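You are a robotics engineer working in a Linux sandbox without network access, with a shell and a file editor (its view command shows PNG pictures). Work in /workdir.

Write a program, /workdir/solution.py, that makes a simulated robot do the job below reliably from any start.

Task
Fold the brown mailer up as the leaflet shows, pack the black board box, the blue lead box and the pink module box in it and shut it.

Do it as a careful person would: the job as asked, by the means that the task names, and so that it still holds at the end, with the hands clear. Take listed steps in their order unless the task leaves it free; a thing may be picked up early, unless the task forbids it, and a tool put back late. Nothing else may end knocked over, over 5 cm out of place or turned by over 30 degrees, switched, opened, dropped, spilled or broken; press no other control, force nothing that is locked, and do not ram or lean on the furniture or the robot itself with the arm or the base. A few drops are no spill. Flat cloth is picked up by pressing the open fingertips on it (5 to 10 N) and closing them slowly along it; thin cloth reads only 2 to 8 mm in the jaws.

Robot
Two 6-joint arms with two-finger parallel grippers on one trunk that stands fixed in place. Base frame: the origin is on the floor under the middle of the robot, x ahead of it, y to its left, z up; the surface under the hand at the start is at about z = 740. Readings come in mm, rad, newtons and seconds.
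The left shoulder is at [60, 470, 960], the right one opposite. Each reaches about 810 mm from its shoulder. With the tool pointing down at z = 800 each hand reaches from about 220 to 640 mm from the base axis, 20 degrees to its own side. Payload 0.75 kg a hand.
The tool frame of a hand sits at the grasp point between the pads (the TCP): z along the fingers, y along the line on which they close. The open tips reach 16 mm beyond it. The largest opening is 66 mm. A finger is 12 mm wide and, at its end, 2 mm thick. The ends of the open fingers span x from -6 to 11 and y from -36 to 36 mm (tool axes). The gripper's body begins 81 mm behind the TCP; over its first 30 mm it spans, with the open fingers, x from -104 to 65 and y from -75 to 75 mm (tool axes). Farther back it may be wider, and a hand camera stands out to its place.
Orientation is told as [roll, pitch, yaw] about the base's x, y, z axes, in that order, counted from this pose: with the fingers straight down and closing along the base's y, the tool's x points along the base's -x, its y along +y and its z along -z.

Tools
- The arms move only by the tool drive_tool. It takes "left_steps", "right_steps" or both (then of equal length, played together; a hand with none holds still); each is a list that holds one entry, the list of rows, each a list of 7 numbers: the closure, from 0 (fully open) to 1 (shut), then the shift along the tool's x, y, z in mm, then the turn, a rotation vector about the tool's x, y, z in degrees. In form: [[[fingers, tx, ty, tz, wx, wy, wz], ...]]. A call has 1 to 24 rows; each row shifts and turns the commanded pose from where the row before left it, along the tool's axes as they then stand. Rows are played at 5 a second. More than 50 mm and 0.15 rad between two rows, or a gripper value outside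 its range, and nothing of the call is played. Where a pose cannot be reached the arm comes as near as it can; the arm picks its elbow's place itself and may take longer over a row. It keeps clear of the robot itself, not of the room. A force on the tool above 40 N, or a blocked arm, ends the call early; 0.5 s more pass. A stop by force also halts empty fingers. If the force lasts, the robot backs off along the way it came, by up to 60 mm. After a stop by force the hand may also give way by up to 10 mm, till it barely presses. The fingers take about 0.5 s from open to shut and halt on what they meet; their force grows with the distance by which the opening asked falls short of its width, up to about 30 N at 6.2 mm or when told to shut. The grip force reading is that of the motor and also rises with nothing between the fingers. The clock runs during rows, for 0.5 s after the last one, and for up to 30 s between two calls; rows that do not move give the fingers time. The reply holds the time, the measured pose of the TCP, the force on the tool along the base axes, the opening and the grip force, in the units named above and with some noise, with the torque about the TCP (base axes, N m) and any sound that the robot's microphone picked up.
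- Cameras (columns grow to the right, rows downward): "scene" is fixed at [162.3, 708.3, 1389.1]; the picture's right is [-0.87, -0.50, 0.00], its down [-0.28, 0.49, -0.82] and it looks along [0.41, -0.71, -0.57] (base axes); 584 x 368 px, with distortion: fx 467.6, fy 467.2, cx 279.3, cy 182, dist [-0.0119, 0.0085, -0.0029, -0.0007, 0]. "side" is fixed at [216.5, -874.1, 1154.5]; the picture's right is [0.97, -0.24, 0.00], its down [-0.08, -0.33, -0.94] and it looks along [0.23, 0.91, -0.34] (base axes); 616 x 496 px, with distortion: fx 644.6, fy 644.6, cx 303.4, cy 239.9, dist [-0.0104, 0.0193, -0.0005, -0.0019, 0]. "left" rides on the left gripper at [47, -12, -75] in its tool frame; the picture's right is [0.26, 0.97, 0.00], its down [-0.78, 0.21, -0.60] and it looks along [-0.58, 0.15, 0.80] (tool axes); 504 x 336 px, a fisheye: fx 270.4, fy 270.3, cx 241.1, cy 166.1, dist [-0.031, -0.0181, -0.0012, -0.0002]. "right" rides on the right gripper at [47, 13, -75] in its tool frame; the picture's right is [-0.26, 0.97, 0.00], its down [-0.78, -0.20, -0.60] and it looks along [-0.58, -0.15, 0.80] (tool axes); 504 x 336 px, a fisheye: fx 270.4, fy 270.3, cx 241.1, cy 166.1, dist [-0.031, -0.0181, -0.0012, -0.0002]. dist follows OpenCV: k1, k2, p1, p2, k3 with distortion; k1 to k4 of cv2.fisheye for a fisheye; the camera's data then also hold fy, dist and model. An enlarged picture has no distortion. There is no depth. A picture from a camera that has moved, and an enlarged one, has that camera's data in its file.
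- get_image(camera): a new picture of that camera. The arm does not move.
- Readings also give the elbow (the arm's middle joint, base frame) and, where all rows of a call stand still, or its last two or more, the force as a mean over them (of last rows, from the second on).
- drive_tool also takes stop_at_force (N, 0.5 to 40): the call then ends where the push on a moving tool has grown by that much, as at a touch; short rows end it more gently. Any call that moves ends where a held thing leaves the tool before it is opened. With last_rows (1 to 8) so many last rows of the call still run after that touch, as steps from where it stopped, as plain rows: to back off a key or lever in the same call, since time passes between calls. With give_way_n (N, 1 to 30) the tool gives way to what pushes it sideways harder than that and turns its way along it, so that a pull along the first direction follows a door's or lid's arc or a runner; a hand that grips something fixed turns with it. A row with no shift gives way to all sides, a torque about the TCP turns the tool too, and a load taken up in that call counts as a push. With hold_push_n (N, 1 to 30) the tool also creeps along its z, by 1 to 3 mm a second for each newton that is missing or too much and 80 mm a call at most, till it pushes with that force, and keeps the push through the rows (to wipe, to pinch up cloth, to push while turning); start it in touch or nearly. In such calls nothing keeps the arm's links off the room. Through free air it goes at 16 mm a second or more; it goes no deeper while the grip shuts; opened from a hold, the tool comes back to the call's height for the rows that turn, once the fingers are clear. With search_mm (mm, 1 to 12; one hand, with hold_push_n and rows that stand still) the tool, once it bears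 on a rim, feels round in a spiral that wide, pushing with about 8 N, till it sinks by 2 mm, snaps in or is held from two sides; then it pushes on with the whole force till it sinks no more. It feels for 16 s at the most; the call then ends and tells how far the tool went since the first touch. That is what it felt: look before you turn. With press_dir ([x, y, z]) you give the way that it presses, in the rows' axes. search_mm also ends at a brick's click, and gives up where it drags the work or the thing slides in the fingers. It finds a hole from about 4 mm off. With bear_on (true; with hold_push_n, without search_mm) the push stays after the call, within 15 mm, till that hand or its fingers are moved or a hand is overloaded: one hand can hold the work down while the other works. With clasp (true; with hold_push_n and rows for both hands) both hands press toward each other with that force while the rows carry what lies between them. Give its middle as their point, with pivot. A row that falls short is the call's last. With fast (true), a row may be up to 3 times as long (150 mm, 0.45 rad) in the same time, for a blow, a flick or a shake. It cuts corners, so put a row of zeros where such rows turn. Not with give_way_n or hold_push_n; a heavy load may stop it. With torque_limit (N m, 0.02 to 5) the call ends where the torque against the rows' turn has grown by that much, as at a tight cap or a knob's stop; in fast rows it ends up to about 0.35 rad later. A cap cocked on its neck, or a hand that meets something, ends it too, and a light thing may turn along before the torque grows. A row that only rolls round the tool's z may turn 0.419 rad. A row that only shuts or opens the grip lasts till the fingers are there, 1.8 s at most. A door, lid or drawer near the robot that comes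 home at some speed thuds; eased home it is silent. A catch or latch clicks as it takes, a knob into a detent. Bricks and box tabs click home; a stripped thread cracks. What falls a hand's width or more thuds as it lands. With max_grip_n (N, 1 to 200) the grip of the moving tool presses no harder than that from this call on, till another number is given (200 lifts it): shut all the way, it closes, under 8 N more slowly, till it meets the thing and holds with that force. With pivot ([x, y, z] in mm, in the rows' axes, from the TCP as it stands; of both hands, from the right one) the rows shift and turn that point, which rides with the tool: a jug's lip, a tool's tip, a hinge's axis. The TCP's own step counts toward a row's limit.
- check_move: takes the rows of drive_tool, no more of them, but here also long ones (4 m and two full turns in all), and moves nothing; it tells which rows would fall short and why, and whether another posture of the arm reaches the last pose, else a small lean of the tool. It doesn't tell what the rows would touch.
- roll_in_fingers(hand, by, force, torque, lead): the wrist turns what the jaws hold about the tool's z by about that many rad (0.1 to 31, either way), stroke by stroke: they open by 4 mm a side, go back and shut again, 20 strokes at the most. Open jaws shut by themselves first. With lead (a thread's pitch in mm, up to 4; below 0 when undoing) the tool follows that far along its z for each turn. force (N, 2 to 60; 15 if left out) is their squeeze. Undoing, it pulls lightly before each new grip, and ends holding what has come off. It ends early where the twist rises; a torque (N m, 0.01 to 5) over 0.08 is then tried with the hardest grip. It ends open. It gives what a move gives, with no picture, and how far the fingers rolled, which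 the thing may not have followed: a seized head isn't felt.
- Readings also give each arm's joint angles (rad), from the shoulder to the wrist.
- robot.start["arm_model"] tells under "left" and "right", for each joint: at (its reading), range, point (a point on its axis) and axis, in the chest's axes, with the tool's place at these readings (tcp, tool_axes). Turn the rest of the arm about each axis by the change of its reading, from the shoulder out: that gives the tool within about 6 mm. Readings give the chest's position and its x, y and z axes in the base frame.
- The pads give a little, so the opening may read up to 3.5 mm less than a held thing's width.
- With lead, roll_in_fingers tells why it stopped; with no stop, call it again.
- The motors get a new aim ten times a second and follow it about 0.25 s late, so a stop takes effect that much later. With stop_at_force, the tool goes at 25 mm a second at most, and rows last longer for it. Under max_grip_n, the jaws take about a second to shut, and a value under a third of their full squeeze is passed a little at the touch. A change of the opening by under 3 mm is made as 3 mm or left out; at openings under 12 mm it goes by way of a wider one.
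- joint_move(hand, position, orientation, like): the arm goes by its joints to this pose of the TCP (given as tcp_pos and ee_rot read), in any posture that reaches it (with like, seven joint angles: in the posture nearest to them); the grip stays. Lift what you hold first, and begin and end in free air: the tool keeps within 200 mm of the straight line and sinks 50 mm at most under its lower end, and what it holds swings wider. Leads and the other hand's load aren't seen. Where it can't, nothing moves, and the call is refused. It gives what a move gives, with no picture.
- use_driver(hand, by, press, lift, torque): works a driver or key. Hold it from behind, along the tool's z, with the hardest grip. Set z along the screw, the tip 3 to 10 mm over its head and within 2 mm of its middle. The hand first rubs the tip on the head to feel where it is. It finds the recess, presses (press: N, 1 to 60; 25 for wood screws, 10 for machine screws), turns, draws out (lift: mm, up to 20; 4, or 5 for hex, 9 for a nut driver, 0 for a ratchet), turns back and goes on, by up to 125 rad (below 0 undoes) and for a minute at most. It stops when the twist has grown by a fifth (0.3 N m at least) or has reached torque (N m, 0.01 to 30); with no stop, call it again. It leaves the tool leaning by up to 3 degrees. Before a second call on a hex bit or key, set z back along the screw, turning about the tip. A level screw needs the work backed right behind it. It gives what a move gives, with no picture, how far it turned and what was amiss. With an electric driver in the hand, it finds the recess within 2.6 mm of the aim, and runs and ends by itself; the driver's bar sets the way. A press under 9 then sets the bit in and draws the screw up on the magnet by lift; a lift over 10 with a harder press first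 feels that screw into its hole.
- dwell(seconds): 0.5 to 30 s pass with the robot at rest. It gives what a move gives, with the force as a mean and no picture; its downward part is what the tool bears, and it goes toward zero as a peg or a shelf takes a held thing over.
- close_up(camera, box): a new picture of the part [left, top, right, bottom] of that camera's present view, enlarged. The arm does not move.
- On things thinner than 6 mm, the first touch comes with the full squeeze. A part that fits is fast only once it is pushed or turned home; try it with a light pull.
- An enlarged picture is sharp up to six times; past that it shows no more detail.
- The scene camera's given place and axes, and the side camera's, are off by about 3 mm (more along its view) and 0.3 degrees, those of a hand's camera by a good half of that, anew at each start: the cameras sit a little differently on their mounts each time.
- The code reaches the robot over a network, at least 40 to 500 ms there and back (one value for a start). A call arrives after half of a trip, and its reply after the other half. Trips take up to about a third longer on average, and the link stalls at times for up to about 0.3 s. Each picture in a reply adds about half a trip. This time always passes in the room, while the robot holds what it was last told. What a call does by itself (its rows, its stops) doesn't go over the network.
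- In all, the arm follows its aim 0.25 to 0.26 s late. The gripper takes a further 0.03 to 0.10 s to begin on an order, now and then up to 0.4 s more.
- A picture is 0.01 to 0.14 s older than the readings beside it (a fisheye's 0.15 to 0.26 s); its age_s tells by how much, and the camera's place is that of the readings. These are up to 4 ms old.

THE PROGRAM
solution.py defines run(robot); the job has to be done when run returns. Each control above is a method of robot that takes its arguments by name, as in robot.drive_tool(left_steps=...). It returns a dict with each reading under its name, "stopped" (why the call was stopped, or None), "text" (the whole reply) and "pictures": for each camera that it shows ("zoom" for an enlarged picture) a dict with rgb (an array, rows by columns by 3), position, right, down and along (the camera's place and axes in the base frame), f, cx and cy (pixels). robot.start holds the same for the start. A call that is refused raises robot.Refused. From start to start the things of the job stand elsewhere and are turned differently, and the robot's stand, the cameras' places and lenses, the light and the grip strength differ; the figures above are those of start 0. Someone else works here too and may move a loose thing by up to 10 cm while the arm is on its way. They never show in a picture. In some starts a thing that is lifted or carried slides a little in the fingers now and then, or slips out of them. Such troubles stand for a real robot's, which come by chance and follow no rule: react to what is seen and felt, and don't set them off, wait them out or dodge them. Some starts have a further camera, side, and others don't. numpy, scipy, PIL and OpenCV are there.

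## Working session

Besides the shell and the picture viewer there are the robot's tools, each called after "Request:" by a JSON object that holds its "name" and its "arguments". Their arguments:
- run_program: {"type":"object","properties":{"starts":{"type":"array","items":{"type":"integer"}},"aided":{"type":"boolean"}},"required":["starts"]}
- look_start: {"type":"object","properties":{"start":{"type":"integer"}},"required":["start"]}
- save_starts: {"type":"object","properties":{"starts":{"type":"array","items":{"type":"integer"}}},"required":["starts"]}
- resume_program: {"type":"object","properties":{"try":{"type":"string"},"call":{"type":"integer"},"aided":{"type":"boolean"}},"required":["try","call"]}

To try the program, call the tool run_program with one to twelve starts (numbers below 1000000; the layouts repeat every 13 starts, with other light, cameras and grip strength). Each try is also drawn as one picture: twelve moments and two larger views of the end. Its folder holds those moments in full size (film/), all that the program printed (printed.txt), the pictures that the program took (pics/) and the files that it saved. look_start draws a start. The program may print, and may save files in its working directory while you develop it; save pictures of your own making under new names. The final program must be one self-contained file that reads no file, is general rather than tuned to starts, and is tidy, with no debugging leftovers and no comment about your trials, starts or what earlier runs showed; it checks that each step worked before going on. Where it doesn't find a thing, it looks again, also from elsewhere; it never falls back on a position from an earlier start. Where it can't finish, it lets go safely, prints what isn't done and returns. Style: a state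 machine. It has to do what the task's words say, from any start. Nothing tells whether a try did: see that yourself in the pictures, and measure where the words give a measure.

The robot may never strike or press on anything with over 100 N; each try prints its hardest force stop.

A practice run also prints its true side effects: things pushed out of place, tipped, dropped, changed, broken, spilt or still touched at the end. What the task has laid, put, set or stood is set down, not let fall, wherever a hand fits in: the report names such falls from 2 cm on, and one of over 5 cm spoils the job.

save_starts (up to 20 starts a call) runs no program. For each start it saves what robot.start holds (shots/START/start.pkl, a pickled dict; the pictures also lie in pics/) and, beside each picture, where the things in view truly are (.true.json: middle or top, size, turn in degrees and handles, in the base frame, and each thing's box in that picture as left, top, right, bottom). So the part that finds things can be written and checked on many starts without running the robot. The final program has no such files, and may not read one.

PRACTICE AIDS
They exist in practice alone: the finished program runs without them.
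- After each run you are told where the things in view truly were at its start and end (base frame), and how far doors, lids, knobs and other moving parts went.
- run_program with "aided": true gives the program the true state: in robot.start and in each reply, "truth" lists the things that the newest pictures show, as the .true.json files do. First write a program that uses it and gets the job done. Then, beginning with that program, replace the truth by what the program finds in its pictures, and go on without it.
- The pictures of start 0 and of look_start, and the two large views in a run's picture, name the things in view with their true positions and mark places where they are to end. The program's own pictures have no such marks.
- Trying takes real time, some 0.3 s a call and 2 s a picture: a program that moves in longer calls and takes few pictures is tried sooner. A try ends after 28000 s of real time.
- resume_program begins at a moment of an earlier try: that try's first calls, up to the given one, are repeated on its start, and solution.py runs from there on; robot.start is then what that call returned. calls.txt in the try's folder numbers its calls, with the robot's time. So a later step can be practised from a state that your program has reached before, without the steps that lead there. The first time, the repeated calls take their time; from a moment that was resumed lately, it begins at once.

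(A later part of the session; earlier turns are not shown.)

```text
truly, at the start (base frame, mm): brown mailer middle [322.0, 14.0, 741.0], turned -84.0 degrees; black board box middle [491.0, -435.0, 749.0], turned 21.0 degrees; brown mailer inside top [326.0, 15.0, 743.0], turned -84.0 degrees; blue lead box middle [567.0, 263.0, 750.0], turned -77.0 degrees; pink module box middle [413.0, -306.0, 757.0], turned 126.0 degrees; brown mailer right inner wall middle [342.0, -181.0, 741.0], turned to 0.0 degrees (shut 90.0, open 0.0); brown mailer right wall top middle [339.0, -150.0, 741.0], turned to 0.0 degrees (shut 90.0, open 0.0); brown mailer right outer wall middle [335.0, -118.0, 741.0], turned to -0.0 degrees (shut 90.0, open 0.0); brown mailer left front ear middle [225.0, 130.0, 741.0], turned to -0.0 degrees (shut 90.0, open 0.0); brown mailer left outer wall middle [308.0, 146.0, 741.0], turned to -0.0 degrees (shut 90.0, open 0.0); brown mailer front wall middle [237.0, 6.0, 741.0], turned to 0.0 degrees (shut 90.0, open 0.0); brown mailer right front ear middle [251.0, -118.0, 741.0], turned to -0.0 degrees (shut 90.0, open 0.0); brown mailer right back ear middle [418.0, -101.0, 741.0], turned to 0.0 degrees (shut 90.0, open 0.0); brown mailer left wall top middle [305.0, 178.0, 741.0], turned to 0.0 degrees (shut 90.0, open 0.0); brown mailer left back ear middle [393.0, 147.0, 741.0], turned to 0.0 degrees (shut 90.0, open 0.0); brown mailer left inner wall middle [302.0, 210.0, 741.0], turned to 0.0 degrees (shut 90.0, open 0.0)
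truly, at the end (base frame, mm): brown mailer middle [409.0, -30.0, 741.0], turned -87.0 degrees; black board box middle [419.0, -83.0, 752.0], turned 8.0 degrees; brown mailer inside top [413.0, -30.0, 743.0], turned -87.0 degrees; blue lead box middle [414.0, 26.0, 753.0], turned -179.0 degrees; pink module box middle [411.0, -27.0, 760.0], turned -177.0 degrees; brown mailer left wall top middle [403.0, 70.0, 799.0], turned to 93.6 degrees (shut 90.0, open 0.0); brown mailer right wall top middle [415.0, -130.0, 799.0], turned to 92.4 degrees (shut 90.0, open 0.0); brown mailer left front ear middle [372.0, 68.0, 769.0], turned to 89.7 degrees (shut 90.0, open 0.0); brown mailer right front ear middle [383.0, -132.0, 769.0], turned to 89.5 degrees (shut 90.0, open 0.0); brown mailer left lid wing middle [405.0, 60.0, 776.0], turned to 94.9 degrees (shut 90.0, open 0.0); brown mailer left outer wall middle [403.0, 73.0, 771.0], turned to 89.5 degrees (shut 90.0, open 0.0); brown mailer left inner wall middle [404.0, 66.0, 771.0], turned to 85.7 degrees (shut 90.0, open 0.0); brown mailer right lid wing middle [415.0, -122.0, 776.0], turned to 90.8 degrees (shut 90.0, open 0.0); brown mailer right outer wall middle [415.0, -133.0, 771.0], turned to 89.5 degrees (shut 90.0, open 0.0); brown mailer right inner wall middle [415.0, -126.0, 771.0], turned to 86.9 degrees (shut 90.0, open 0.0); brown mailer lid middle [410.0, -30.0, 797.0], turned to 91.5 degrees (shut 90.0, open 0.0)
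truly, parts that move: brown mailer right inner wall turns from 90 (shut) to 0 (open) degrees: 0 at the start, -0.1 to 110.1 on the way, 86.9 at the end; brown mailer right wall top turns from 90 (shut) to 0 (open) degrees: 0 at the start, -0.1 to 98.6 on the way, 92.4 at the end; brown mailer right outer wall turns from 90 (shut) to 0 (open) degrees: -0 at the start, -0.1 to 90.5 on the way, 89.5 at the end; brown mailer left front ear turns from 90 (shut) to 0 (open) degrees: -0 at the start, -71.5 to 157.1 on the way, 89.7 at the end; brown mailer left outer wall turns from 90 (shut) to 0 (open) degrees: -0 at the start, -2.1 to 90.5 on the way, 89.5 at the end; brown mailer front wall turns from 90 (shut) to 0 (open) degrees: 0 at the start, 0 to 160.4 on the way, 89.4 at the end; brown mailer right front ear turns from 90 (shut) to 0 (open) degrees: -0 at the start, -71.5 to 150.2 on the way, 89.5 at the end; brown mailer right back ear turns from 90 (shut) to 0 (open) degrees: 0 at the start, -72.1 to 153 on the way, 89.5 at the end
The mailer is folded, packed and shut.

start 70155: the program ran to its end; ended at 1848 s after 908 calls; force stops 0; side effects: none; picture: runs/120_start70155/film.png
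truly, at the start (base frame, mm): brown mailer middle [344.0, -89.0, 741.0], turned -66.0 degrees; black board box middle [668.0, -170.0, 749.0], turned -155.0 degrees; brown mailer inside top [347.0, -87.0, 743.0], turned -66.0 degrees; blue lead box middle [407.0, 272.0, 750.0], turned -6.0 degrees; pink module box middle [327.0, -406.0, 757.0], turned 159.0 degrees; brown mailer left outer wall middle [290.0, 32.0, 741.0], turned to -0.0 degrees (shut 90.0, open 0.0); brown mailer left wall top middle [276.0, 62.0, 741.0], turned to 0.0 degrees (shut 90.0, open 0.0); brown mailer left inner wall middle [263.0, 91.0, 741.0], turned to 0.0 degrees (shut 90.0, open 0.0); brown mailer right inner wall middle [424.0, -268.0, 741.0], turned to 0.0 degrees (shut 90.0, open 0.0); brown mailer left front ear middle [216.0, -9.0, 741.0], turned to -0.0 degrees (shut 90.0, open 0.0); brown mailer left back ear middle [370.0, 60.0, 741.0], turned to 0.0 degrees (shut 90.0, open 0.0); brown mailer right wall top middle [411.0, -239.0, 741.0], turned to 0.0 degrees (shut 90.0, open 0.0); brown mailer right front ear middle [318.0, -237.0, 741.0], turned to -0.0 degrees (shut 90.0, open 0.0); brown mailer right outer wall middle [398.0, -210.0, 741.0], turned to -0.0 degrees (shut 90.0, open 0.0); brown mailer front wall middle [266.0, -124.0, 741.0], turned to 0.0 degrees (shut 90.0, open 0.0); brown mailer back wall middle [422.0, -54.0, 741.0], turned to -0.0 degrees (shut 90.0, open 0.0)
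truly, at the end (base frame, mm): brown mailer middle [405.0, -24.0, 741.0], turned -88.0 degrees; blue lead box middle [410.0, 33.0, 753.0], turned -2.0 degrees; pink module box middle [407.0, -22.0, 760.0], turned -2.0 degrees; brown mailer left wall top middle [402.0, 76.0, 799.0], turned to 93.9 degrees (shut 90.0, open 0.0); brown mailer right wall top middle [408.0, -124.0, 799.0], turned to 93.1 degrees (shut 90.0, open 0.0); brown mailer left lid wing middle [403.0, 68.0, 776.0], turned to 91.2 degrees (shut 90.0, open 0.0); brown mailer right lid wing middle [408.0, -116.0, 776.0], turned to 89.5 degrees (shut 90.0, open 0.0); brown mailer left outer wall middle [402.0, 80.0, 771.0], turned to 89.5 degrees (shut 90.0, open 0.0); brown mailer right outer wall middle [408.0, -127.0, 771.0], turned to 89.5 degrees (shut 90.0, open 0.0); brown mailer left inner wall middle [402.0, 72.0, 771.0], turned to 85.4 degrees (shut 90.0, open 0.0); brown mailer right inner wall middle [407.0, -120.0, 771.0], turned to 86.2 degrees (shut 90.0, open 0.0); brown mailer lid middle [405.0, -24.0, 797.0], turned to 91.5 degrees (shut 90.0, open 0.0); brown mailer front wall middle [348.0, -25.0, 770.0], turned to 89.3 degrees (shut 90.0, open 0.0); brown mailer tuck flap middle [351.0, -25.0, 769.0], turned to 88.0 degrees (shut 90.0, open 0.0); brown mailer left back ear middle [433.0, 77.0, 769.0], turned to 89.5 degrees (shut 90.0, open 0.0); brown mailer back wall middle [461.0, -22.0, 771.0], turned to 90.9 degrees (shut 90.0, open 0.0)
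truly, parts that move: brown mailer left outer wall turns from 90 (shut) to 0 (open) degrees: -0 at the start, -0.1 to 90.5 on the way, 89.5 at the end; brown mailer left wall top turns from 90 (shut) to 0 (open) degrees: 0 at the start, -0.8 to 96.3 on the way, 93.9 at the end; brown mailer left inner wall turns from 90 (shut) to 0 (open) degrees: 0 at the start, -0.2 to 105.1 on the way, 85.4 at the end; brown mailer right inner wall turns from 90 (shut) to 0 (open) degrees: 0 at the start, -0.1 to 108.2 on the way, 86.2 at the end; brown mailer left front ear turns from 90 (shut) to 0 (open) degrees: -0 at the start, -71 to 155.6 on the way, 89.5 at the end; brown mailer left back ear turns from 90 (shut) to 0 (open) degrees: 0 at the start, -72.5 to 151.4 on the way, 89.5 at the end; brown mailer right wall top turns from 90 (shut) to 0 (open) degrees: 0 at the start, -0.2 to 98.7 on the way, 93.1 at the end; brown mailer right front ear turns from 90 (shut) to 0 (open) degrees: -0 at the start, -71 to 150.8 on the way, 89.5 at the end
trouble: the arm was stopped: stopped in row 14 (right hand): the held thing left the tool; the commanded pose is now the measured one
The mailer is folded, packed and shut.

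start 8156: the program ran to its end; ended at 1644 s after 841 calls; force stops 0; side effects: none; picture: runs/120_start8156/film.png
truly, at the start (base frame, mm): brown mailer middle [322.0, 14.0, 741.0], turned -84.0 degrees; black board box middle [491.0, -435.0, 749.0], turned 21.0 degrees; brown mailer inside top [326.0, 15.0, 743.0], turned -84.0 degrees; blue lead box middle [567.0, 263.0, 750.0], turned -77.0 degrees; pink module box middle [413.0, -306.0, 757.0], turned 126.0 degrees; brown mailer left outer wall middle [308.0, 146.0, 741.0], turned to -0.0 degrees (shut 90.0, open 0.0); brown mailer left back ear middle [393.0, 147.0, 741.0], turned to 0.0 degrees (shut 90.0, open 0.0); brown mailer left wall top middle [305.0, 178.0, 741.0], turned to 0.0 degrees (shut 90.0, open 0.0); brown mailer left inner wall middle [302.0, 210.0, 741.0], turned to 0.0 degrees (shut 90.0, open 0.0); brown mailer left front ear middle [225.0, 130.0, 741.0], turned to -0.0 degrees (shut 90.0, open 0.0); brown mailer back wall middle [407.0, 23.0, 741.0], turned to -0.0 degrees (shut 90.0, open 0.0); brown mailer right inner wall middle [342.0, -181.0, 741.0], turned to 0.0 degrees (shut 90.0, open 0.0); brown mailer front wall middle [237.0, 6.0, 741.0], turned to 0.0 degrees (shut 90.0, open 0.0); brown mailer left lid wing middle [480.0, 144.0, 741.0], turned to 0.0 degrees (shut 90.0, open 0.0); brown mailer right wall top middle [339.0, -150.0, 741.0], turned to 0.0 degrees (shut 90.0, open 0.0); brown mailer lid middle [490.0, 32.0, 741.0], turned to -0.0 degrees (shut 90.0, open 0.0)
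truly, at the end (base frame, mm): brown mailer middle [412.0, -18.0, 741.0], turned -88.0 degrees; black board box middle [416.0, -72.0, 752.0], turned 5.0 degrees; brown mailer inside top [416.0, -18.0, 743.0], turned -88.0 degrees; blue lead box middle [413.0, 38.0, 753.0], turned 177.0 degrees; pink module box middle [420.0, -15.0, 760.0], turned -178.0 degrees; brown mailer left wall top middle [410.0, 82.0, 799.0], turned to 93.9 degrees (shut 90.0, open 0.0); brown mailer right wall top middle [415.0, -118.0, 799.0], turned to 92.4 degrees (shut 90.0, open 0.0); brown mailer left front ear middle [378.0, 81.0, 769.0], turned to 89.7 degrees (shut 90.0, open 0.0); brown mailer right front ear middle [383.0, -119.0, 769.0], turned to 89.5 degrees (shut 90.0, open 0.0); brown mailer left lid wing middle [411.0, 73.0, 776.0], turned to 93.2 degrees (shut 90.0, open 0.0); brown mailer left outer wall middle [410.0, 86.0, 771.0], turned to 89.5 degrees (shut 90.0, open 0.0); brown mailer right lid wing middle [415.0, -109.0, 776.0], turned to 92.4 degrees (shut 90.0, open 0.0); brown mailer left inner wall middle [410.0, 79.0, 771.0], turned to 85.4 degrees (shut 90.0, open 0.0); brown mailer right outer wall middle [415.0, -121.0, 771.0], turned to 89.5 degrees (shut 90.0, open 0.0); brown mailer right inner wall middle [415.0, -114.0, 771.0], turned to 86.9 degrees (shut 90.0, open 0.0); brown mailer lid middle [413.0, -18.0, 797.0], turned to 91.5 degrees (shut 90.0, open 0.0)
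truly, parts that move: brown mailer left outer wall turns from 90 (shut) to 0 (open) degrees: -0 at the start, -1 to 90.6 on the way, 89.5 at the end; brown mailer left back ear turns from 90 (shut) to 0 (open) degrees: 0 at the start, -72.1 to 150.6 on the way, 89.5 at the end; brown mailer left wall top turns from 90 (shut) to 0 (open) degrees: 0 at the start, -0.7 to 99.3 on the way, 93.9 at the end; brown mailer left inner wall turns from 90 (shut) to 0 (open) degrees: 0 at the start, -0.3 to 110.1 on the way, 85.4 at the end; brown mailer left front ear turns from 90 (shut) to 0 (open) degrees: -0 at the start, -70.4 to 156.7 on the way, 89.7 at the end; brown mailer back wall turns from 90 (shut) to 0 (open) degrees: -0 at the start, -0.1 to 160.3 on the way, 91.3 at the end; brown mailer right inner wall turns from 90 (shut) to 0 (open) degrees: 0 at the start, 0 to 108.2 on the way, 86.9 at the end; brown mailer front wall turns from 90 (shut) to 0 (open) degrees: 0 at the start, 0 to 160 on the way, 89.4 at the end
The mailer is folded, packed and shut.

start 90157: the program ran to its end; ended at 1732 s after 827 calls; force stops 0; side effects: none; picture: runs/120_start90157/film.png
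truly, at the start (base frame, mm): brown mailer middle [336.0, -128.0, 741.0], turned -59.0 degrees; black board box middle [342.0, -472.0, 749.0], turned 70.0 degrees; brown mailer inside top [339.0, -126.0, 743.0], turned -59.0 degrees; blue lead box middle [451.0, 279.0, 750.0], turned -8.0 degrees; pink module box middle [538.0, -341.0, 757.0], turned -135.0 degrees; brown mailer left outer wall middle [268.0, -14.0, 741.0], turned to -0.0 degrees (shut 90.0, open 0.0); brown mailer left wall top middle [252.0, 14.0, 741.0], turned to 0.0 degrees (shut 90.0, open 0.0); brown mailer left back ear middle [344.0, 22.0, 741.0], turned to 0.0 degrees (shut 90.0, open 0.0); brown mailer left inner wall middle [235.0, 41.0, 741.0], turned to 0.0 degrees (shut 90.0, open 0.0); brown mailer left front ear middle [200.0, -64.0, 741.0], turned to -0.0 degrees (shut 90.0, open 0.0); brown mailer right inner wall middle [436.0, -298.0, 741.0], turned to 0.0 degrees (shut 90.0, open 0.0); brown mailer right wall top middle [419.0, -270.0, 741.0], turned to 0.0 degrees (shut 90.0, open 0.0); brown mailer back wall middle [409.0, -85.0, 741.0], turned to -0.0 degrees (shut 90.0, open 0.0); brown mailer right front ear middle [327.0, -279.0, 741.0], turned to -0.0 degrees (shut 90.0, open 0.0); brown mailer front wall middle [262.0, -172.0, 741.0], turned to 0.0 degrees (shut 90.0, open 0.0); brown mailer left lid wing middle [425.0, 56.0, 741.0], turned to 0.0 degrees (shut 90.0, open 0.0)
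truly, at the end (base frame, mm): brown mailer middle [408.0, -17.0, 741.0], turned -87.0 degrees; black board box middle [411.0, -70.0, 752.0], turned 3.0 degrees; brown mailer inside top [412.0, -17.0, 743.0], turned -87.0 degrees; blue lead box middle [409.0, 40.0, 753.0], turned 2.0 degrees; pink module box middle [407.0, -12.0, 760.0], turned 6.0 degrees; brown mailer left wall top middle [403.0, 83.0, 799.0], turned to 93.5 degrees (shut 90.0, open 0.0); brown mailer right wall top middle [412.0, -117.0, 799.0], turned to 92.4 degrees (shut 90.0, open 0.0); brown mailer right front ear middle [381.0, -119.0, 769.0], turned to 89.5 degrees (shut 90.0, open 0.0); brown mailer left front ear middle [371.0, 81.0, 769.0], turned to 89.8 degrees (shut 90.0, open 0.0); brown mailer left lid wing middle [404.0, 74.0, 776.0], turned to 91.3 degrees (shut 90.0, open 0.0); brown mailer right lid wing middle [413.0, -109.0, 776.0], turned to 91.0 degrees (shut 90.0, open 0.0); brown mailer left outer wall middle [403.0, 86.0, 771.0], turned to 89.5 degrees (shut 90.0, open 0.0); brown mailer right outer wall middle [413.0, -121.0, 771.0], turned to 89.5 degrees (shut 90.0, open 0.0); brown mailer left inner wall middle [403.0, 79.0, 771.0], turned to 85.8 degrees (shut 90.0, open 0.0); brown mailer right inner wall middle [412.0, -114.0, 771.0], turned to 86.9 degrees (shut 90.0, open 0.0); brown mailer lid middle [408.0, -17.0, 797.0], turned to 91.5 degrees (shut 90.0, open 0.0)
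truly, parts that move: brown mailer left outer wall turns from 90 (shut) to 0 (open) degrees: -0 at the start, -0.2 to 90.5 on the way, 89.5 at the end; brown mailer left wall top turns from 90 (shut) to 0 (open) degrees: 0 at the start, -0.8 to 99.3 on the way, 93.5 at the end; brown mailer left back ear turns from 90 (shut) to 0 (open) degrees: 0 at the start, -74.9 to 150.5 on the way, 89.5 at the end; brown mailer left inner wall turns from 90 (shut) to 0 (open) degrees: 0 at the start, -0.3 to 109.2 on the way, 85.8 at the end; brown mailer left front ear turns from 90 (shut) to 0 (open) degrees: -0 at the start, -74.9 to 157.7 on the way, 89.8 at the end; brown mailer right inner wall turns from 90 (shut) to 0 (open) degrees: 0 at the start, -0.1 to 108.9 on the way, 86.9 at the end; brown mailer right wall top turns from 90 (shut) to 0 (open) degrees: 0 at the start, -0.4 to 98.8 on the way, 92.4 at the end; brown mailer back wall turns from 90 (shut) to 0 (open) degrees: -0 at the start, -0.1 to 161.2 on the way, 91.3 at the end
The mailer is folded, packed and shut.

start 10158: the program ran to its end; ended at 1775 s after 821 calls; force stops 0; side effects: none; picture: runs/120_start10158/film.png
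truly, at the start (base frame, mm): brown mailer middle [322.0, 14.0, 741.0], turned -84.0 degrees; black board box middle [491.0, -435.0, 749.0], turned 21.0 degrees; brown mailer inside top [326.0, 15.0, 743.0], turned -84.0 degrees; blue lead box middle [567.0, 263.0, 750.0], turned -77.0 degrees; pink module box middle [413.0, -306.0, 757.0], turned 126.0 degrees; brown mailer right inner wall middle [342.0, -181.0, 741.0], turned to 0.0 degrees (shut 90.0, open 0.0); brown mailer right wall top middle [339.0, -150.0, 741.0], turned to 0.0 degrees (shut 90.0, open 0.0); brown mailer right outer wall middle [335.0, -118.0, 741.0], turned to -0.0 degrees (shut 90.0, open 0.0); brown mailer right back ear middle [418.0, -101.0, 741.0], turned to 0.0 degrees (shut 90.0, open 0.0); brown mailer right front ear middle [251.0, -118.0, 741.0], turned to -0.0 degrees (shut 90.0, open 0.0); brown mailer right lid wing middle [503.0, -81.0, 741.0], turned to 0.0 degrees (shut 90.0, open 0.0); brown mailer left outer wall middle [308.0, 146.0, 741.0], turned to -0.0 degrees (shut 90.0, open 0.0); brown mailer back wall middle [407.0, 23.0, 741.0], turned to -0.0 degrees (shut 90.0, open 0.0); brown mailer left back ear middle [393.0, 147.0, 741.0], turned to 0.0 degrees (shut 90.0, open 0.0); brown mailer left wall top middle [305.0, 178.0, 741.0], turned to 0.0 degrees (shut 90.0, open 0.0); brown mailer front wall middle [237.0, 6.0, 741.0], turned to 0.0 degrees (shut 90.0, open 0.0)
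truly, at the end (base frame, mm): brown mailer middle [408.0, -21.0, 741.0], turned -86.0 degrees; black board box middle [416.0, -73.0, 752.0], turned 8.0 degrees; brown mailer inside top [412.0, -21.0, 743.0], turned -86.0 degrees; blue lead box middle [410.0, 34.0, 753.0], turned -178.0 degrees; pink module box middle [412.0, -17.0, 760.0], turned -175.0 degrees; brown mailer left wall top middle [400.0, 79.0, 799.0], turned to 93.1 degrees (shut 90.0, open 0.0); brown mailer right wall top middle [415.0, -121.0, 799.0], turned to 92.4 degrees (shut 90.0, open 0.0); brown mailer left front ear middle [368.0, 76.0, 769.0], turned to 89.8 degrees (shut 90.0, open 0.0); brown mailer right front ear middle [384.0, -123.0, 769.0], turned to 89.5 degrees (shut 90.0, open 0.0); brown mailer left lid wing middle [401.0, 70.0, 776.0], turned to 92.6 degrees (shut 90.0, open 0.0); brown mailer left outer wall middle [400.0, 82.0, 771.0], turned to 89.5 degrees (shut 90.0, open 0.0); brown mailer right lid wing middle [415.0, -111.0, 776.0], turned to 94.7 degrees (shut 90.0, open 0.0); brown mailer left inner wall middle [400.0, 75.0, 771.0], turned to 86.2 degrees (shut 90.0, open 0.0); brown mailer right outer wall middle [416.0, -124.0, 771.0], turned to 89.5 degrees (shut 90.0, open 0.0); brown mailer right inner wall middle [415.0, -117.0, 771.0], turned to 86.9 degrees (shut 90.0, open 0.0); brown mailer lid middle [408.0, -21.0, 797.0], turned to 91.5 degrees (shut 90.0, open 0.0)
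truly, parts that move: brown mailer right inner wall turns from 90 (shut) to 0 (open) degrees: 0 at the start, 0 to 110 on the way, 86.9 at the end; brown mailer right wall top turns from 90 (shut) to 0 (open) degrees: 0 at the start, -0.2 to 99.2 on the way, 92.4 at the end; brown mailer right outer wall turns from 90 (shut) to 0 (open) degrees: -0 at the start, -0 to 90.5 on the way, 89.5 at the end; brown mailer right back ear turns from 90 (shut) to 0 (open) degrees: 0 at the start, -70.5 to 151.9 on the way, 89.5 at the end; brown mailer right front ear turns from 90 (shut) to 0 (open) degrees: -0 at the start, -70.8 to 153.1 on the way, 89.5 at the end; brown mailer right lid wing turns from 90 (shut) to 0 (open) degrees: 0 at the start, -36 to 158.5 on the way, 94.7 at the end; brown mailer left outer wall turns from 90 (shut) to 0 (open) degrees: -0 at the start, -1.1 to 90.5 on the way, 89.5 at the end; brown mailer back wall turns from 90 (shut) to 0 (open) degrees: -0 at the start, -0.1 to 159.7 on the way, 91.3 at the end
The mailer is folded, packed and shut.

start 110159: the program ran to its end; ended at 1881 s after 877 calls; force stops 0; side effects: none; picture: runs/120_start110159/film.png
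truly, at the start (base frame, mm): brown mailer middle [350.0, -101.0, 741.0], turned -54.0 degrees; black board box middle [637.0, -208.0, 749.0], turned 85.0 degrees; brown mailer inside top [353.0, -99.0, 743.0], turned -54.0 degrees; blue lead box middle [385.0, 238.0, 750.0], turned -59.0 degrees; pink module box middle [414.0, -385.0, 757.0], turned -52.0 degrees; brown mailer left back ear middle [344.0, 49.0, 741.0], turned to 0.0 degrees (shut 90.0, open 0.0); brown mailer left lid wing middle [421.0, 90.0, 741.0], turned to 0.0 degrees (shut 90.0, open 0.0); brown mailer left outer wall middle [272.0, 6.0, 741.0], turned to -0.0 degrees (shut 90.0, open 0.0); brown mailer left wall top middle [253.0, 32.0, 741.0], turned to 0.0 degrees (shut 90.0, open 0.0); brown mailer left inner wall middle [234.0, 58.0, 741.0], turned to 0.0 degrees (shut 90.0, open 0.0); brown mailer back wall middle [419.0, -51.0, 741.0], turned to -0.0 degrees (shut 90.0, open 0.0); brown mailer right front ear middle [355.0, -252.0, 741.0], turned to -0.0 degrees (shut 90.0, open 0.0); brown mailer lid middle [487.0, -2.0, 741.0], turned to -0.0 degrees (shut 90.0, open 0.0); brown mailer left front ear middle [208.0, -50.0, 741.0], turned to -0.0 degrees (shut 90.0, open 0.0); brown mailer right wall top middle [446.0, -235.0, 741.0], turned to 0.0 degrees (shut 90.0, open 0.0); brown mailer right outer wall middle [427.0, -209.0, 741.0], turned to -0.0 degrees (shut 90.0, open 0.0)
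truly, at the end (base frame, mm): brown mailer middle [404.0, -28.0, 741.0], turned -85.0 degrees; black board box middle [410.0, -79.0, 752.0], turned -171.0 degrees; brown mailer inside top [408.0, -28.0, 743.0], turned -85.0 degrees; blue lead box middle [406.0, 30.0, 753.0], turned -178.0 degrees; pink module box middle [408.0, -22.0, 760.0], turned 5.0 degrees; brown mailer left wall top middle [394.0, 72.0, 799.0], turned to 93.5 degrees (shut 90.0, open 0.0); brown mailer right wall top middle [413.0, -128.0, 799.0], turned to 92.7 degrees (shut 90.0, open 0.0); brown mailer left front ear middle [363.0, 69.0, 769.0], turned to 89.6 degrees (shut 90.0, open 0.0); brown mailer right front ear middle [381.0, -131.0, 769.0], turned to 89.5 degrees (shut 90.0, open 0.0); brown mailer left lid wing middle [396.0, 63.0, 776.0], turned to 91.6 degrees (shut 90.0, open 0.0); brown mailer left outer wall middle [394.0, 75.0, 771.0], turned to 89.5 degrees (shut 90.0, open 0.0); brown mailer left inner wall middle [395.0, 68.0, 771.0], turned to 85.8 degrees (shut 90.0, open 0.0); brown mailer right lid wing middle [413.0, -119.0, 776.0], turned to 91.6 degrees (shut 90.0, open 0.0); brown mailer right outer wall middle [413.0, -131.0, 771.0], turned to 89.5 degrees (shut 90.0, open 0.0); brown mailer right inner wall middle [412.0, -124.0, 771.0], turned to 86.5 degrees (shut 90.0, open 0.0); brown mailer lid middle [404.0, -28.0, 797.0], turned to 91.5 degrees (shut 90.0, open 0.0)
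truly, parts that move: brown mailer left back ear turns from 90 (shut) to 0 (open) degrees: 0 at the start, -71.4 to 150.9 on the way, 89.5 at the end; brown mailer left lid wing turns from 90 (shut) to 0 (open) degrees: 0 at the start, 0 to 153.4 on the way, 91.6 at the end; brown mailer left outer wall turns from 90 (shut) to 0 (open) degrees: -0 at the start, -0.1 to 90.4 on the way, 89.5 at the end; brown mailer left wall top turns from 90 (shut) to 0 (open) degrees: 0 at the start, -0.6 to 98.1 on the way, 93.5 at the end; brown mailer left inner wall turns from 90 (shut) to 0 (open) degrees: 0 at the start, 0 to 109.2 on the way, 85.8 at the end; brown mailer back wall turns from 90 (shut) to 0 (open) degrees: -0 at the start, -0.1 to 160 on the way, 91.3 at the end; brown mailer right front ear turns from 90 (shut) to 0 (open) degrees: -0 at the start, -63.5 to 150.9 on the way, 89.5 at the end; brown mailer lid turns from 90 (shut) to 0 (open) degrees: -0 at the start, -10.6 to 91.5 on the way, 91.5 at the end
The mailer is folded, packed and shut.

start 12160: the program ran to its end; ended at 1800 s after 880 calls; force stops 0; side effects: none; picture: runs/120_start12160/film.png
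truly, at the start (base frame, mm): brown mailer middle [322.0, 14.0, 741.0], turned -84.0 degrees; black board box middle [491.0, -435.0, 749.0], turned 21.0 degrees; brown mailer inside top [326.0, 15.0, 743.0], turned -84.0 degrees; blue lead box middle [567.0, 263.0, 750.0], turned -77.0 degrees; pink module box middle [413.0, -306.0, 757.0], turned 126.0 degrees; brown mailer left outer wall middle [308.0, 146.0, 741.0], turned to -0.0 degrees (shut 90.0, open 0.0); brown mailer left back ear middle [393.0, 147.0, 741.0], turned to 0.0 degrees (shut 90.0, open 0.0); brown mailer left wall top middle [305.0, 178.0, 741.0], turned to 0.0 degrees (shut 90.0, open 0.0); brown mailer back wall middle [407.0, 23.0, 741.0], turned to -0.0 degrees (shut 90.0, open 0.0); brown mailer left inner wall middle [302.0, 210.0, 741.0], turned to 0.0 degrees (shut 90.0, open 0.0); brown mailer left front ear middle [225.0, 130.0, 741.0], turned to -0.0 degrees (shut 90.0, open 0.0); brown mailer front wall middle [237.0, 6.0, 741.0], turned to 0.0 degrees (shut 90.0, open 0.0); brown mailer left lid wing middle [480.0, 144.0, 741.0], turned to 0.0 degrees (shut 90.0, open 0.0); brown mailer lid middle [490.0, 32.0, 741.0], turned to -0.0 degrees (shut 90.0, open 0.0); brown mailer right outer wall middle [335.0, -118.0, 741.0], turned to -0.0 degrees (shut 90.0, open 0.0); brown mailer right back ear middle [418.0, -101.0, 741.0], turned to 0.0 degrees (shut 90.0, open 0.0)
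truly, at the end (base frame, mm): brown mailer middle [407.0, -24.0, 741.0], turned -87.0 degrees; black board box middle [417.0, -76.0, 752.0], turned 7.0 degrees; brown mailer inside top [411.0, -24.0, 743.0], turned -87.0 degrees; blue lead box middle [407.0, 32.0, 753.0], turned 180.0 degrees; pink module box middle [412.0, -21.0, 760.0], turned -176.0 degrees; brown mailer left wall top middle [402.0, 76.0, 799.0], turned to 93.9 degrees (shut 90.0, open 0.0); brown mailer right wall top middle [412.0, -124.0, 799.0], turned to 92.5 degrees (shut 90.0, open 0.0); brown mailer left front ear middle [371.0, 75.0, 769.0], turned to 89.7 degrees (shut 90.0, open 0.0); brown mailer right front ear middle [380.0, -125.0, 769.0], turned to 89.5 degrees (shut 90.0, open 0.0); brown mailer left lid wing middle [404.0, 67.0, 776.0], turned to 93.2 degrees (shut 90.0, open 0.0); brown mailer left outer wall middle [402.0, 80.0, 771.0], turned to 89.5 degrees (shut 90.0, open 0.0); brown mailer right lid wing middle [412.0, -115.0, 776.0], turned to 92.2 degrees (shut 90.0, open 0.0); brown mailer left inner wall middle [403.0, 72.0, 771.0], turned to 85.4 degrees (shut 90.0, open 0.0); brown mailer right outer wall middle [412.0, -127.0, 771.0], turned to 89.5 degrees (shut 90.0, open 0.0); brown mailer right inner wall middle [412.0, -120.0, 771.0], turned to 86.8 degrees (shut 90.0, open 0.0); brown mailer lid middle [408.0, -24.0, 797.0], turned to 91.5 degrees (shut 90.0, open 0.0)
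truly, parts that move: brown mailer left outer wall turns from 90 (shut) to 0 (open) degrees: -0 at the start, -2 to 90.6 on the way, 89.5 at the end; brown mailer left back ear turns from 90 (shut) to 0 (open) degrees: 0 at the start, -71.2 to 151.8 on the way, 89.5 at the end; brown mailer left wall top turns from 90 (shut) to 0 (open) degrees: 0 at the start, -0.7 to 99.1 on the way, 93.9 at the end; brown mailer back wall turns from 90 (shut) to 0 (open) degrees: -0 at the start, -0.1 to 160 on the way, 91.3 at the end; brown mailer left inner wall turns from 90 (shut) to 0 (open) degrees: 0 at the start, -0.5 to 109.7 on the way, 85.4 at the end; brown mailer left front ear turns from 90 (shut) to 0 (open) degrees: -0 at the start, -58.7 to 155.3 on the way, 89.7 at the end; brown mailer front wall turns from 90 (shut) to 0 (open) degrees: 0 at the start, 0 to 156.4 on the way, 89.4 at the end; brown mailer left lid wing turns from 90 (shut) to 0 (open) degrees: 0 at the start, 0 to 156 on the way, 93.2 at the end
The mailer is folded, packed and shut.
```

View /workdir/runs/120_start50153/film.png

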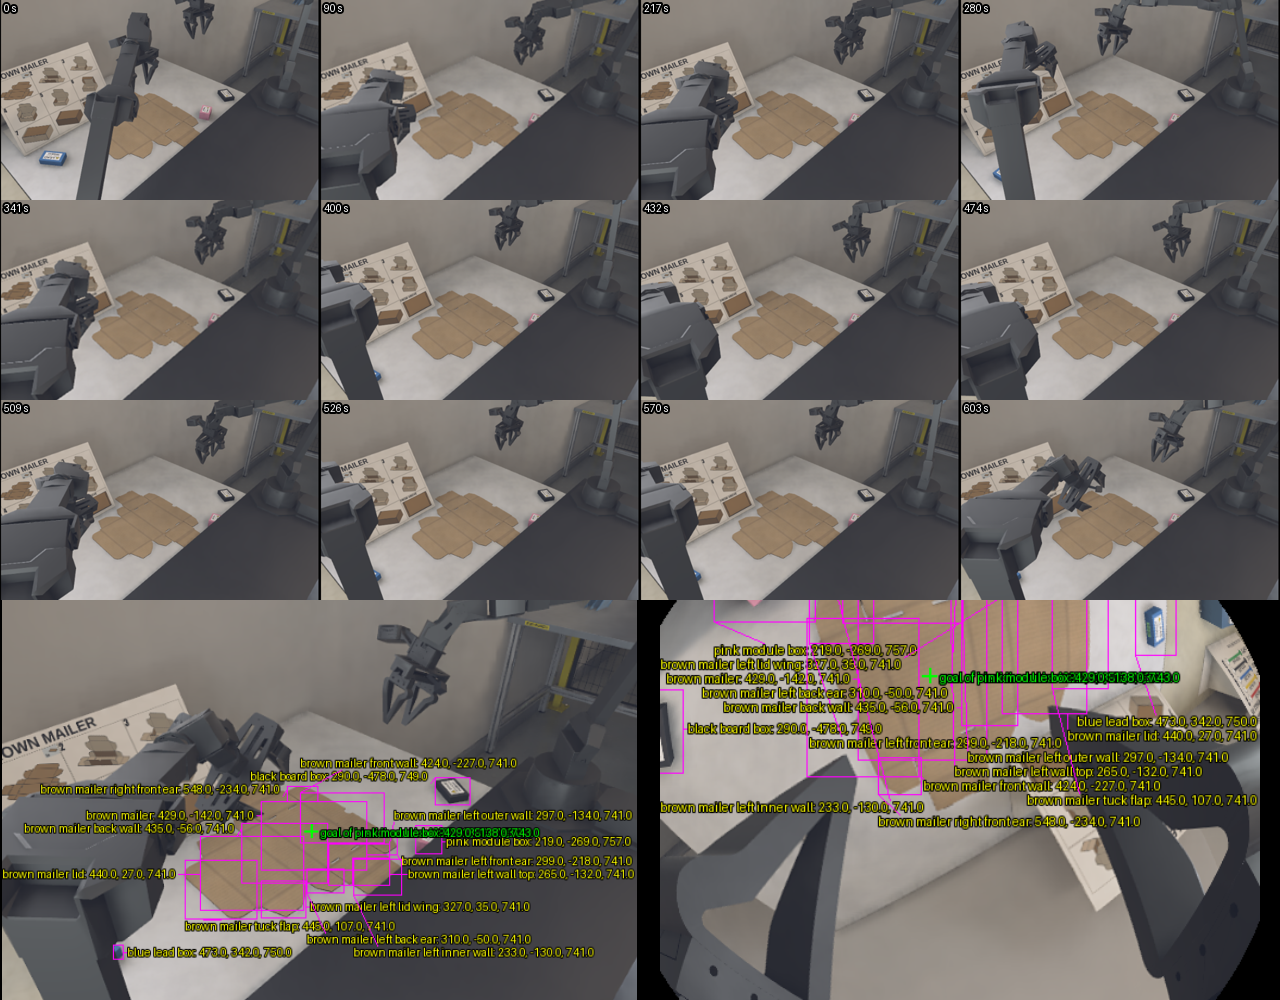

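```bash
cd /workdir; cat parts/25_items.py; awk '{printf "%s:%s:%s ", $1,$2,substr($4,1,1)} NR==125{exit}' runs/120_start50153/calls.txt; echo; ls runs/120_start50153/pics | grep png | sort -n | head -60 | tr '\n' ' '
```

```text
def hidden_pixels(cam, tcp, axes, gap):
    """What the hand's own fingers and the rim of its lens take from its camera's picture."""
    rows, columns = np.indices(cam["rgb"].shape[:2])
    hidden = (np.hypot(columns - cam["cx"], rows - cam["cy"]) > 0.94 * cam["f"]).astype(np.uint8)
    for side in (1, -1):
        points = np.array([(x, side * (gap / 2 + y), z) for z, xs, ys in FINGER_SECTIONS
                           for x in np.linspace(*xs, 5) for y in ys])
        pixels = project(cam, tcp + points @ axes.T)
        cv2.fillConvexPoly(hidden, cv2.convexHull(np.round(pixels).astype(np.int32)), 1)
    return hidden > 0


# ---------------------------------------------------------------- finding the boxes

def has_colour(name, colours):
    """Where the colours are those of the named box, apart from its label."""
    total = colours.sum(-1) + 0.06
    red, green, blue = np.moveaxis(colours, -1, 0) / total
    if name == "blue":
        return blue - red > 0.09
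    if name == "pink":
        return (red - green > 0.04) & (blue - green > 0)
    return (total < 1.35) & (np.abs(blue - red) < 0.09) & (red - green < 0.03)


def item_outline(cam, x, y, heading, size):
    """The part of the table that a box covers as seen from a camera."""
    corners = np.array([(a, b, c) for a in (-0.5, 0.5) for b in (-0.5, 0.5) for c in (0, 1)])
    corners = [x, y, TABLE] + (corners * size) @ turn(UP, heading).T - cam["position"]
    shadow = cam["position"] + corners * ((TABLE - cam["position"][2]) / corners[:, 2:])
    return shadow[cv2.convexHull(shadow[:, :2].astype(np.float32), returnPoints=False)[:, 0], :2]


def beyond_outline(outline, points):
    """How far points lie outside a convex outline; below zero inside it."""
    normals = unit(np.roll(outline, -1, 0) - outline)[:, ::-1] * [1, -1]
    return (points @ normals.T - (outline * normals).sum(1)).max(1)


def fit_item(cam, name, rim):
    """Fit a box, lying flat or on its side, to points of its outline: (miss in mm, item)."""
    length, width, height = SIZES[name]
    seen, fits = rim.mean(0), []
    for size, doubt in (((length, width, height), 0.0), ((length, height, width), 1.0)):
        def misses(x):
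            return beyond_outline(item_outline(cam, *x, size), rim)

        guess = seen + (cam["position"][:2] - seen) * size[2] / 2 / (cam["position"][2] - TABLE)
        for heading in (0, 60, 120):
            fit = least_squares(misses, [*guess, heading], loss="soft_l1", max_nfev=15)
            fits.append((np.abs(fit.fun).mean() + doubt, Item(name, *fit.x, size)))
    return min(fits, key=lambda fit: fit[0])


def sightings(cam, name):
    """What in a picture may be the named box on the table, as (doubt, item)."""
    step = 1.5
    grid = table_grid(step, (200, 770), (-590, 440))
    colours = sample(cam["colours"], project(cam, grid))
    unseen = ~np.isfinite(colours).all(-1)
    if name != "black":
        unseen |= has_colour("black", colours) & (colours.sum(-1) < 0.9)
    mask = ~grown(~grown(has_colour(name, colours), 3), 3)
    usable, clear = grown(mask, 2) & ~grown(unseen, 2), ~grown(unseen, 2)
    for blob in cv2.findContours(mask.astype(np.uint8), cv2.RETR_EXTERNAL, cv2.CHAIN_APPROX_NONE)[0]:
        hull = cv2.convexHull(blob)
        area = cv2.contourArea(hull) * step**2
        if not 1200 < area < 14000:
            continue
        inside = cv2.fillConvexPoly(np.zeros(mask.shape, np.uint8), hull, 1) > 0
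        rim = grid[inside & grown(~inside, 1) & usable][::3, :2]
        around = colours[grown(inside, 5) & ~inside & clear]
        if min(len(rim), len(around)) < 20:
            continue
        miss, item = fit_item(cam, name, rim)
        outline = item_outline(cam, *item.centre[:2], item.heading, item.size)
        label = (colours[inside & ~grown(~inside, 4)].mean(-1) > 0.6).sum() * step**2
        yield (miss + 5 * abs(1 - area / cv2.contourArea(outline.astype(np.float32)))
               + 4 * (~is_table(around) & ~is_card(around)).mean()
               + 0.4 * np.linalg.norm(item.centre - cam["position"]) / cam["f"]
               + 2.5 * (name == "black" and label < 300)), item


def find_item(views, name):
    """The likeliest sighting of a box in these pictures, or None."""
    doubt, item = min((seen for cam in views for seen in sightings(cam, name)),
                      key=lambda seen: seen[0], default=(np.inf, None))
    log('   find',name,f'{doubt:.1f}',item and (item.centre,round(item.heading),item.size[2]))
    return item if doubt < 5.5 else None


def find_in_tray(views, mailer, name):
    """The named box in the folded mailer, known by its white label and the colour round that."""
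    grid = mailer.to_base(table_grid(1, (-55, 56), (-96, 97), CARD + SIZES[name][2]))
    found = []
    for cam in views:
        colours = sample(cam["colours"], project(cam, grid))
        white = (colours.min(-1) > 0.4) & (np.abs(brownness(colours)) < 0.05)
        mask = ~grown(~grown(white & ~has_colour("pink", colours), 3), 3)
        for blob in cv2.findContours(mask.astype(np.uint8), cv2.RETR_EXTERNAL, cv2.CHAIN_APPROX_NONE)[0]:
            corners = cv2.boxPoints(cv2.minAreaRect(blob))
            label = cv2.fillConvexPoly(np.zeros(mask.shape, np.uint8), np.int32(corners), 1) > 0
            share = has_colour(name, colours[grown(label, 4) & ~grown(label, 1)]).mean()
            dv, du = max(np.diff(corners, axis=0), key=np.linalg.norm)
            x, y, _ = grid[label].mean(0)
            if label.sum() > 700: log('   tray',name,label.sum(),round(share,2),mailer.to_local([x,y,TABLE])[:2],round(wrap(np.degrees(np.arctan2(dv, du)),180)))
            if 700 < label.sum() < 3200 and share > 0.5:
                heading = mailer.heading + wrap(np.degrees(np.arctan2(dv, du)), 180)
                found.append((share * label.sum(), Item(name, x, y, heading, floor=TABLE + CARD)))
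    return max(found, key=lambda seen: seen[0], default=(0, None))[1]
1:0.1:g 2:0.4:g 3:0.7:g 4:1.0:g 5:4.0:d 6:4.2:g 7:4.6:g 8:6.8:d 9:7.0:g 10:7.3:g 11:9.7:d 12:9.9:g 13:10.2:g 14:12.9:d 15:13.1:g 16:13.3:g 17:15.8:d 18:15.9:g 19:16.2:g 20:18.3:d 21:18.5:g 22:18.8:g 23:22.8:d 24:23.1:g 25:23.4:g 26:23.7:c 27:23.9:c 28:31.3:d 29:31.6:g 30:31.9:g 31:32.2:g 32:32.5:g 33:39.1:d 34:40.0:d 35:40.9:d 36:41.8:d 37:42.9:d 38:43.1:g 39:45.2:d 40:46.1:d 41:47.0:d 42:47.9:d 43:48.1:g 44:49.3:d 45:50.2:d 46:51.1:d 47:52.0:d 48:53.5:d 49:54.8:d 50:55.7:d 51:56.6:d 52:57.5:d 53:58.5:d 54:60.6:d 55:61.8:d 56:64.1:d 57:65.0:d 58:66.0:d 59:66.9:d 60:68.8:d 61:70.3:d 62:71.6:d 63:74.5:d 64:78.2:d 65:79.2:d 66:79.4:g 67:81.2:d 68:82.1:d 69:83.0:d 70:83.2:g 71:84.7:d 72:90.3:d 73:92.2:d 74:92.4:g 75:92.8:g 76:93.0:g 77:93.3:g 78:95.8:d 79:96.0:g 80:96.3:g 81:96.6:g 82:96.9:g 83:99.8:d 84:100.0:g 85:100.3:g 86:100.7:g 87:101.0:g 88:104.5:d 89:104.7:g 90:105.0:g 91:105.3:g 92:105.6:g 93:109.0:d 94:109.2:g 95:109.5:g 96:109.9:g 97:110.2:g 98:113.5:d 99:113.7:g 100:114.0:g 101:114.3:g 102:114.5:g 103:116.8:d 104:117.7:d 105:119.6:d 106:121.6:d 107:122.5:d 108:125.2:d 109:125.4:g 110:125.8:g 111:128.2:d 112:128.4:g 113:128.7:g 114:129.0:c 115:129.4:c 116:133.9:d 117:134.1:g 118:134.4:g 119:134.7:g 120:135.0:g 121:137.5:d 122:137.7:g 123:138.0:g 124:138.3:g 125:138.6:g 
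000_left.png 000_right.png 000_scene.png 000_side.png 001_left.png 002_right.png 003_scene.png 004_side.png 006_left.png 007_right.png 010_left.png 011_right.png 013_left.png 014_right.png 017_left.png 018_right.png 020_left.png 021_right.png 024_left.png 025_right.png 027_left.png 028_right.png 030_zoom.png 031_zoom.png 034_left.png 035_right.png 036_scene.png 037_side.png 044_left.png 050_left.png 078_right.png 083_right.png 088_left.png 089_right.png 090_scene.png 091_side.png 093_left.png 094_right.png 095_scene.png 096_side.png 098_left.png 099_right.png 100_scene.png 101_side.png 103_left.png 104_right.png 105_scene.png 106_side.png 108_left.png 109_right.png 110_scene.png 111_side.png 113_left.png 114_right.png 115_scene.png 116_side.png 124_left.png 125_right.png 128_left.png 129_right.png 
```

```bash
cd /workdir; cmp solution.py tmp/final_v11.py && echo same; wc -l parts/*.py solution.py; ls runs | grep '^120'; cat dev/lastlook.py
```

```text
same
   268 parts/10_geometry.py
   229 parts/20_vision.py
   106 parts/22_track.py
   112 parts/25_items.py
   251 parts/30_motion.py
   346 parts/40_job.py
   281 parts/50_walls.py
   301 parts/60_pack.py
   245 parts/70_states.py
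  2100 solution.py
  4239 total
120_start10158
120_start110159
120_start12160
120_start149
120_start2150
120_start30151
120_start4152
120_start50153
120_start6154
120_start70155
120_start8156
120_start90157
import sys,glob,cv2,numpy as np,os
# the hand pictures of the last look with the lid open, and the last look of all
rows=[]
for d in sys.argv[1:]:
    f=sorted(glob.glob(d+'/pics/*_right.png'),key=lambda p:int(os.path.basename(p).split('_')[0]))
    l=sorted(glob.glob(d+'/pics/*_left.png'),key=lambda p:int(os.path.basename(p).split('_')[0]))
    ims=[cv2.resize(cv2.imread(p),(378,252)) for p in (f[-4],f[-3],f[-1],l[-1])]
    cv2.putText(ims[0],d.split('start')[-1],(5,25),0,0.9,(0,255,255),2)
    rows.append(np.hstack(ims))
cv2.imwrite('/workdir/tmp/m.png',np.vstack(rows))
```

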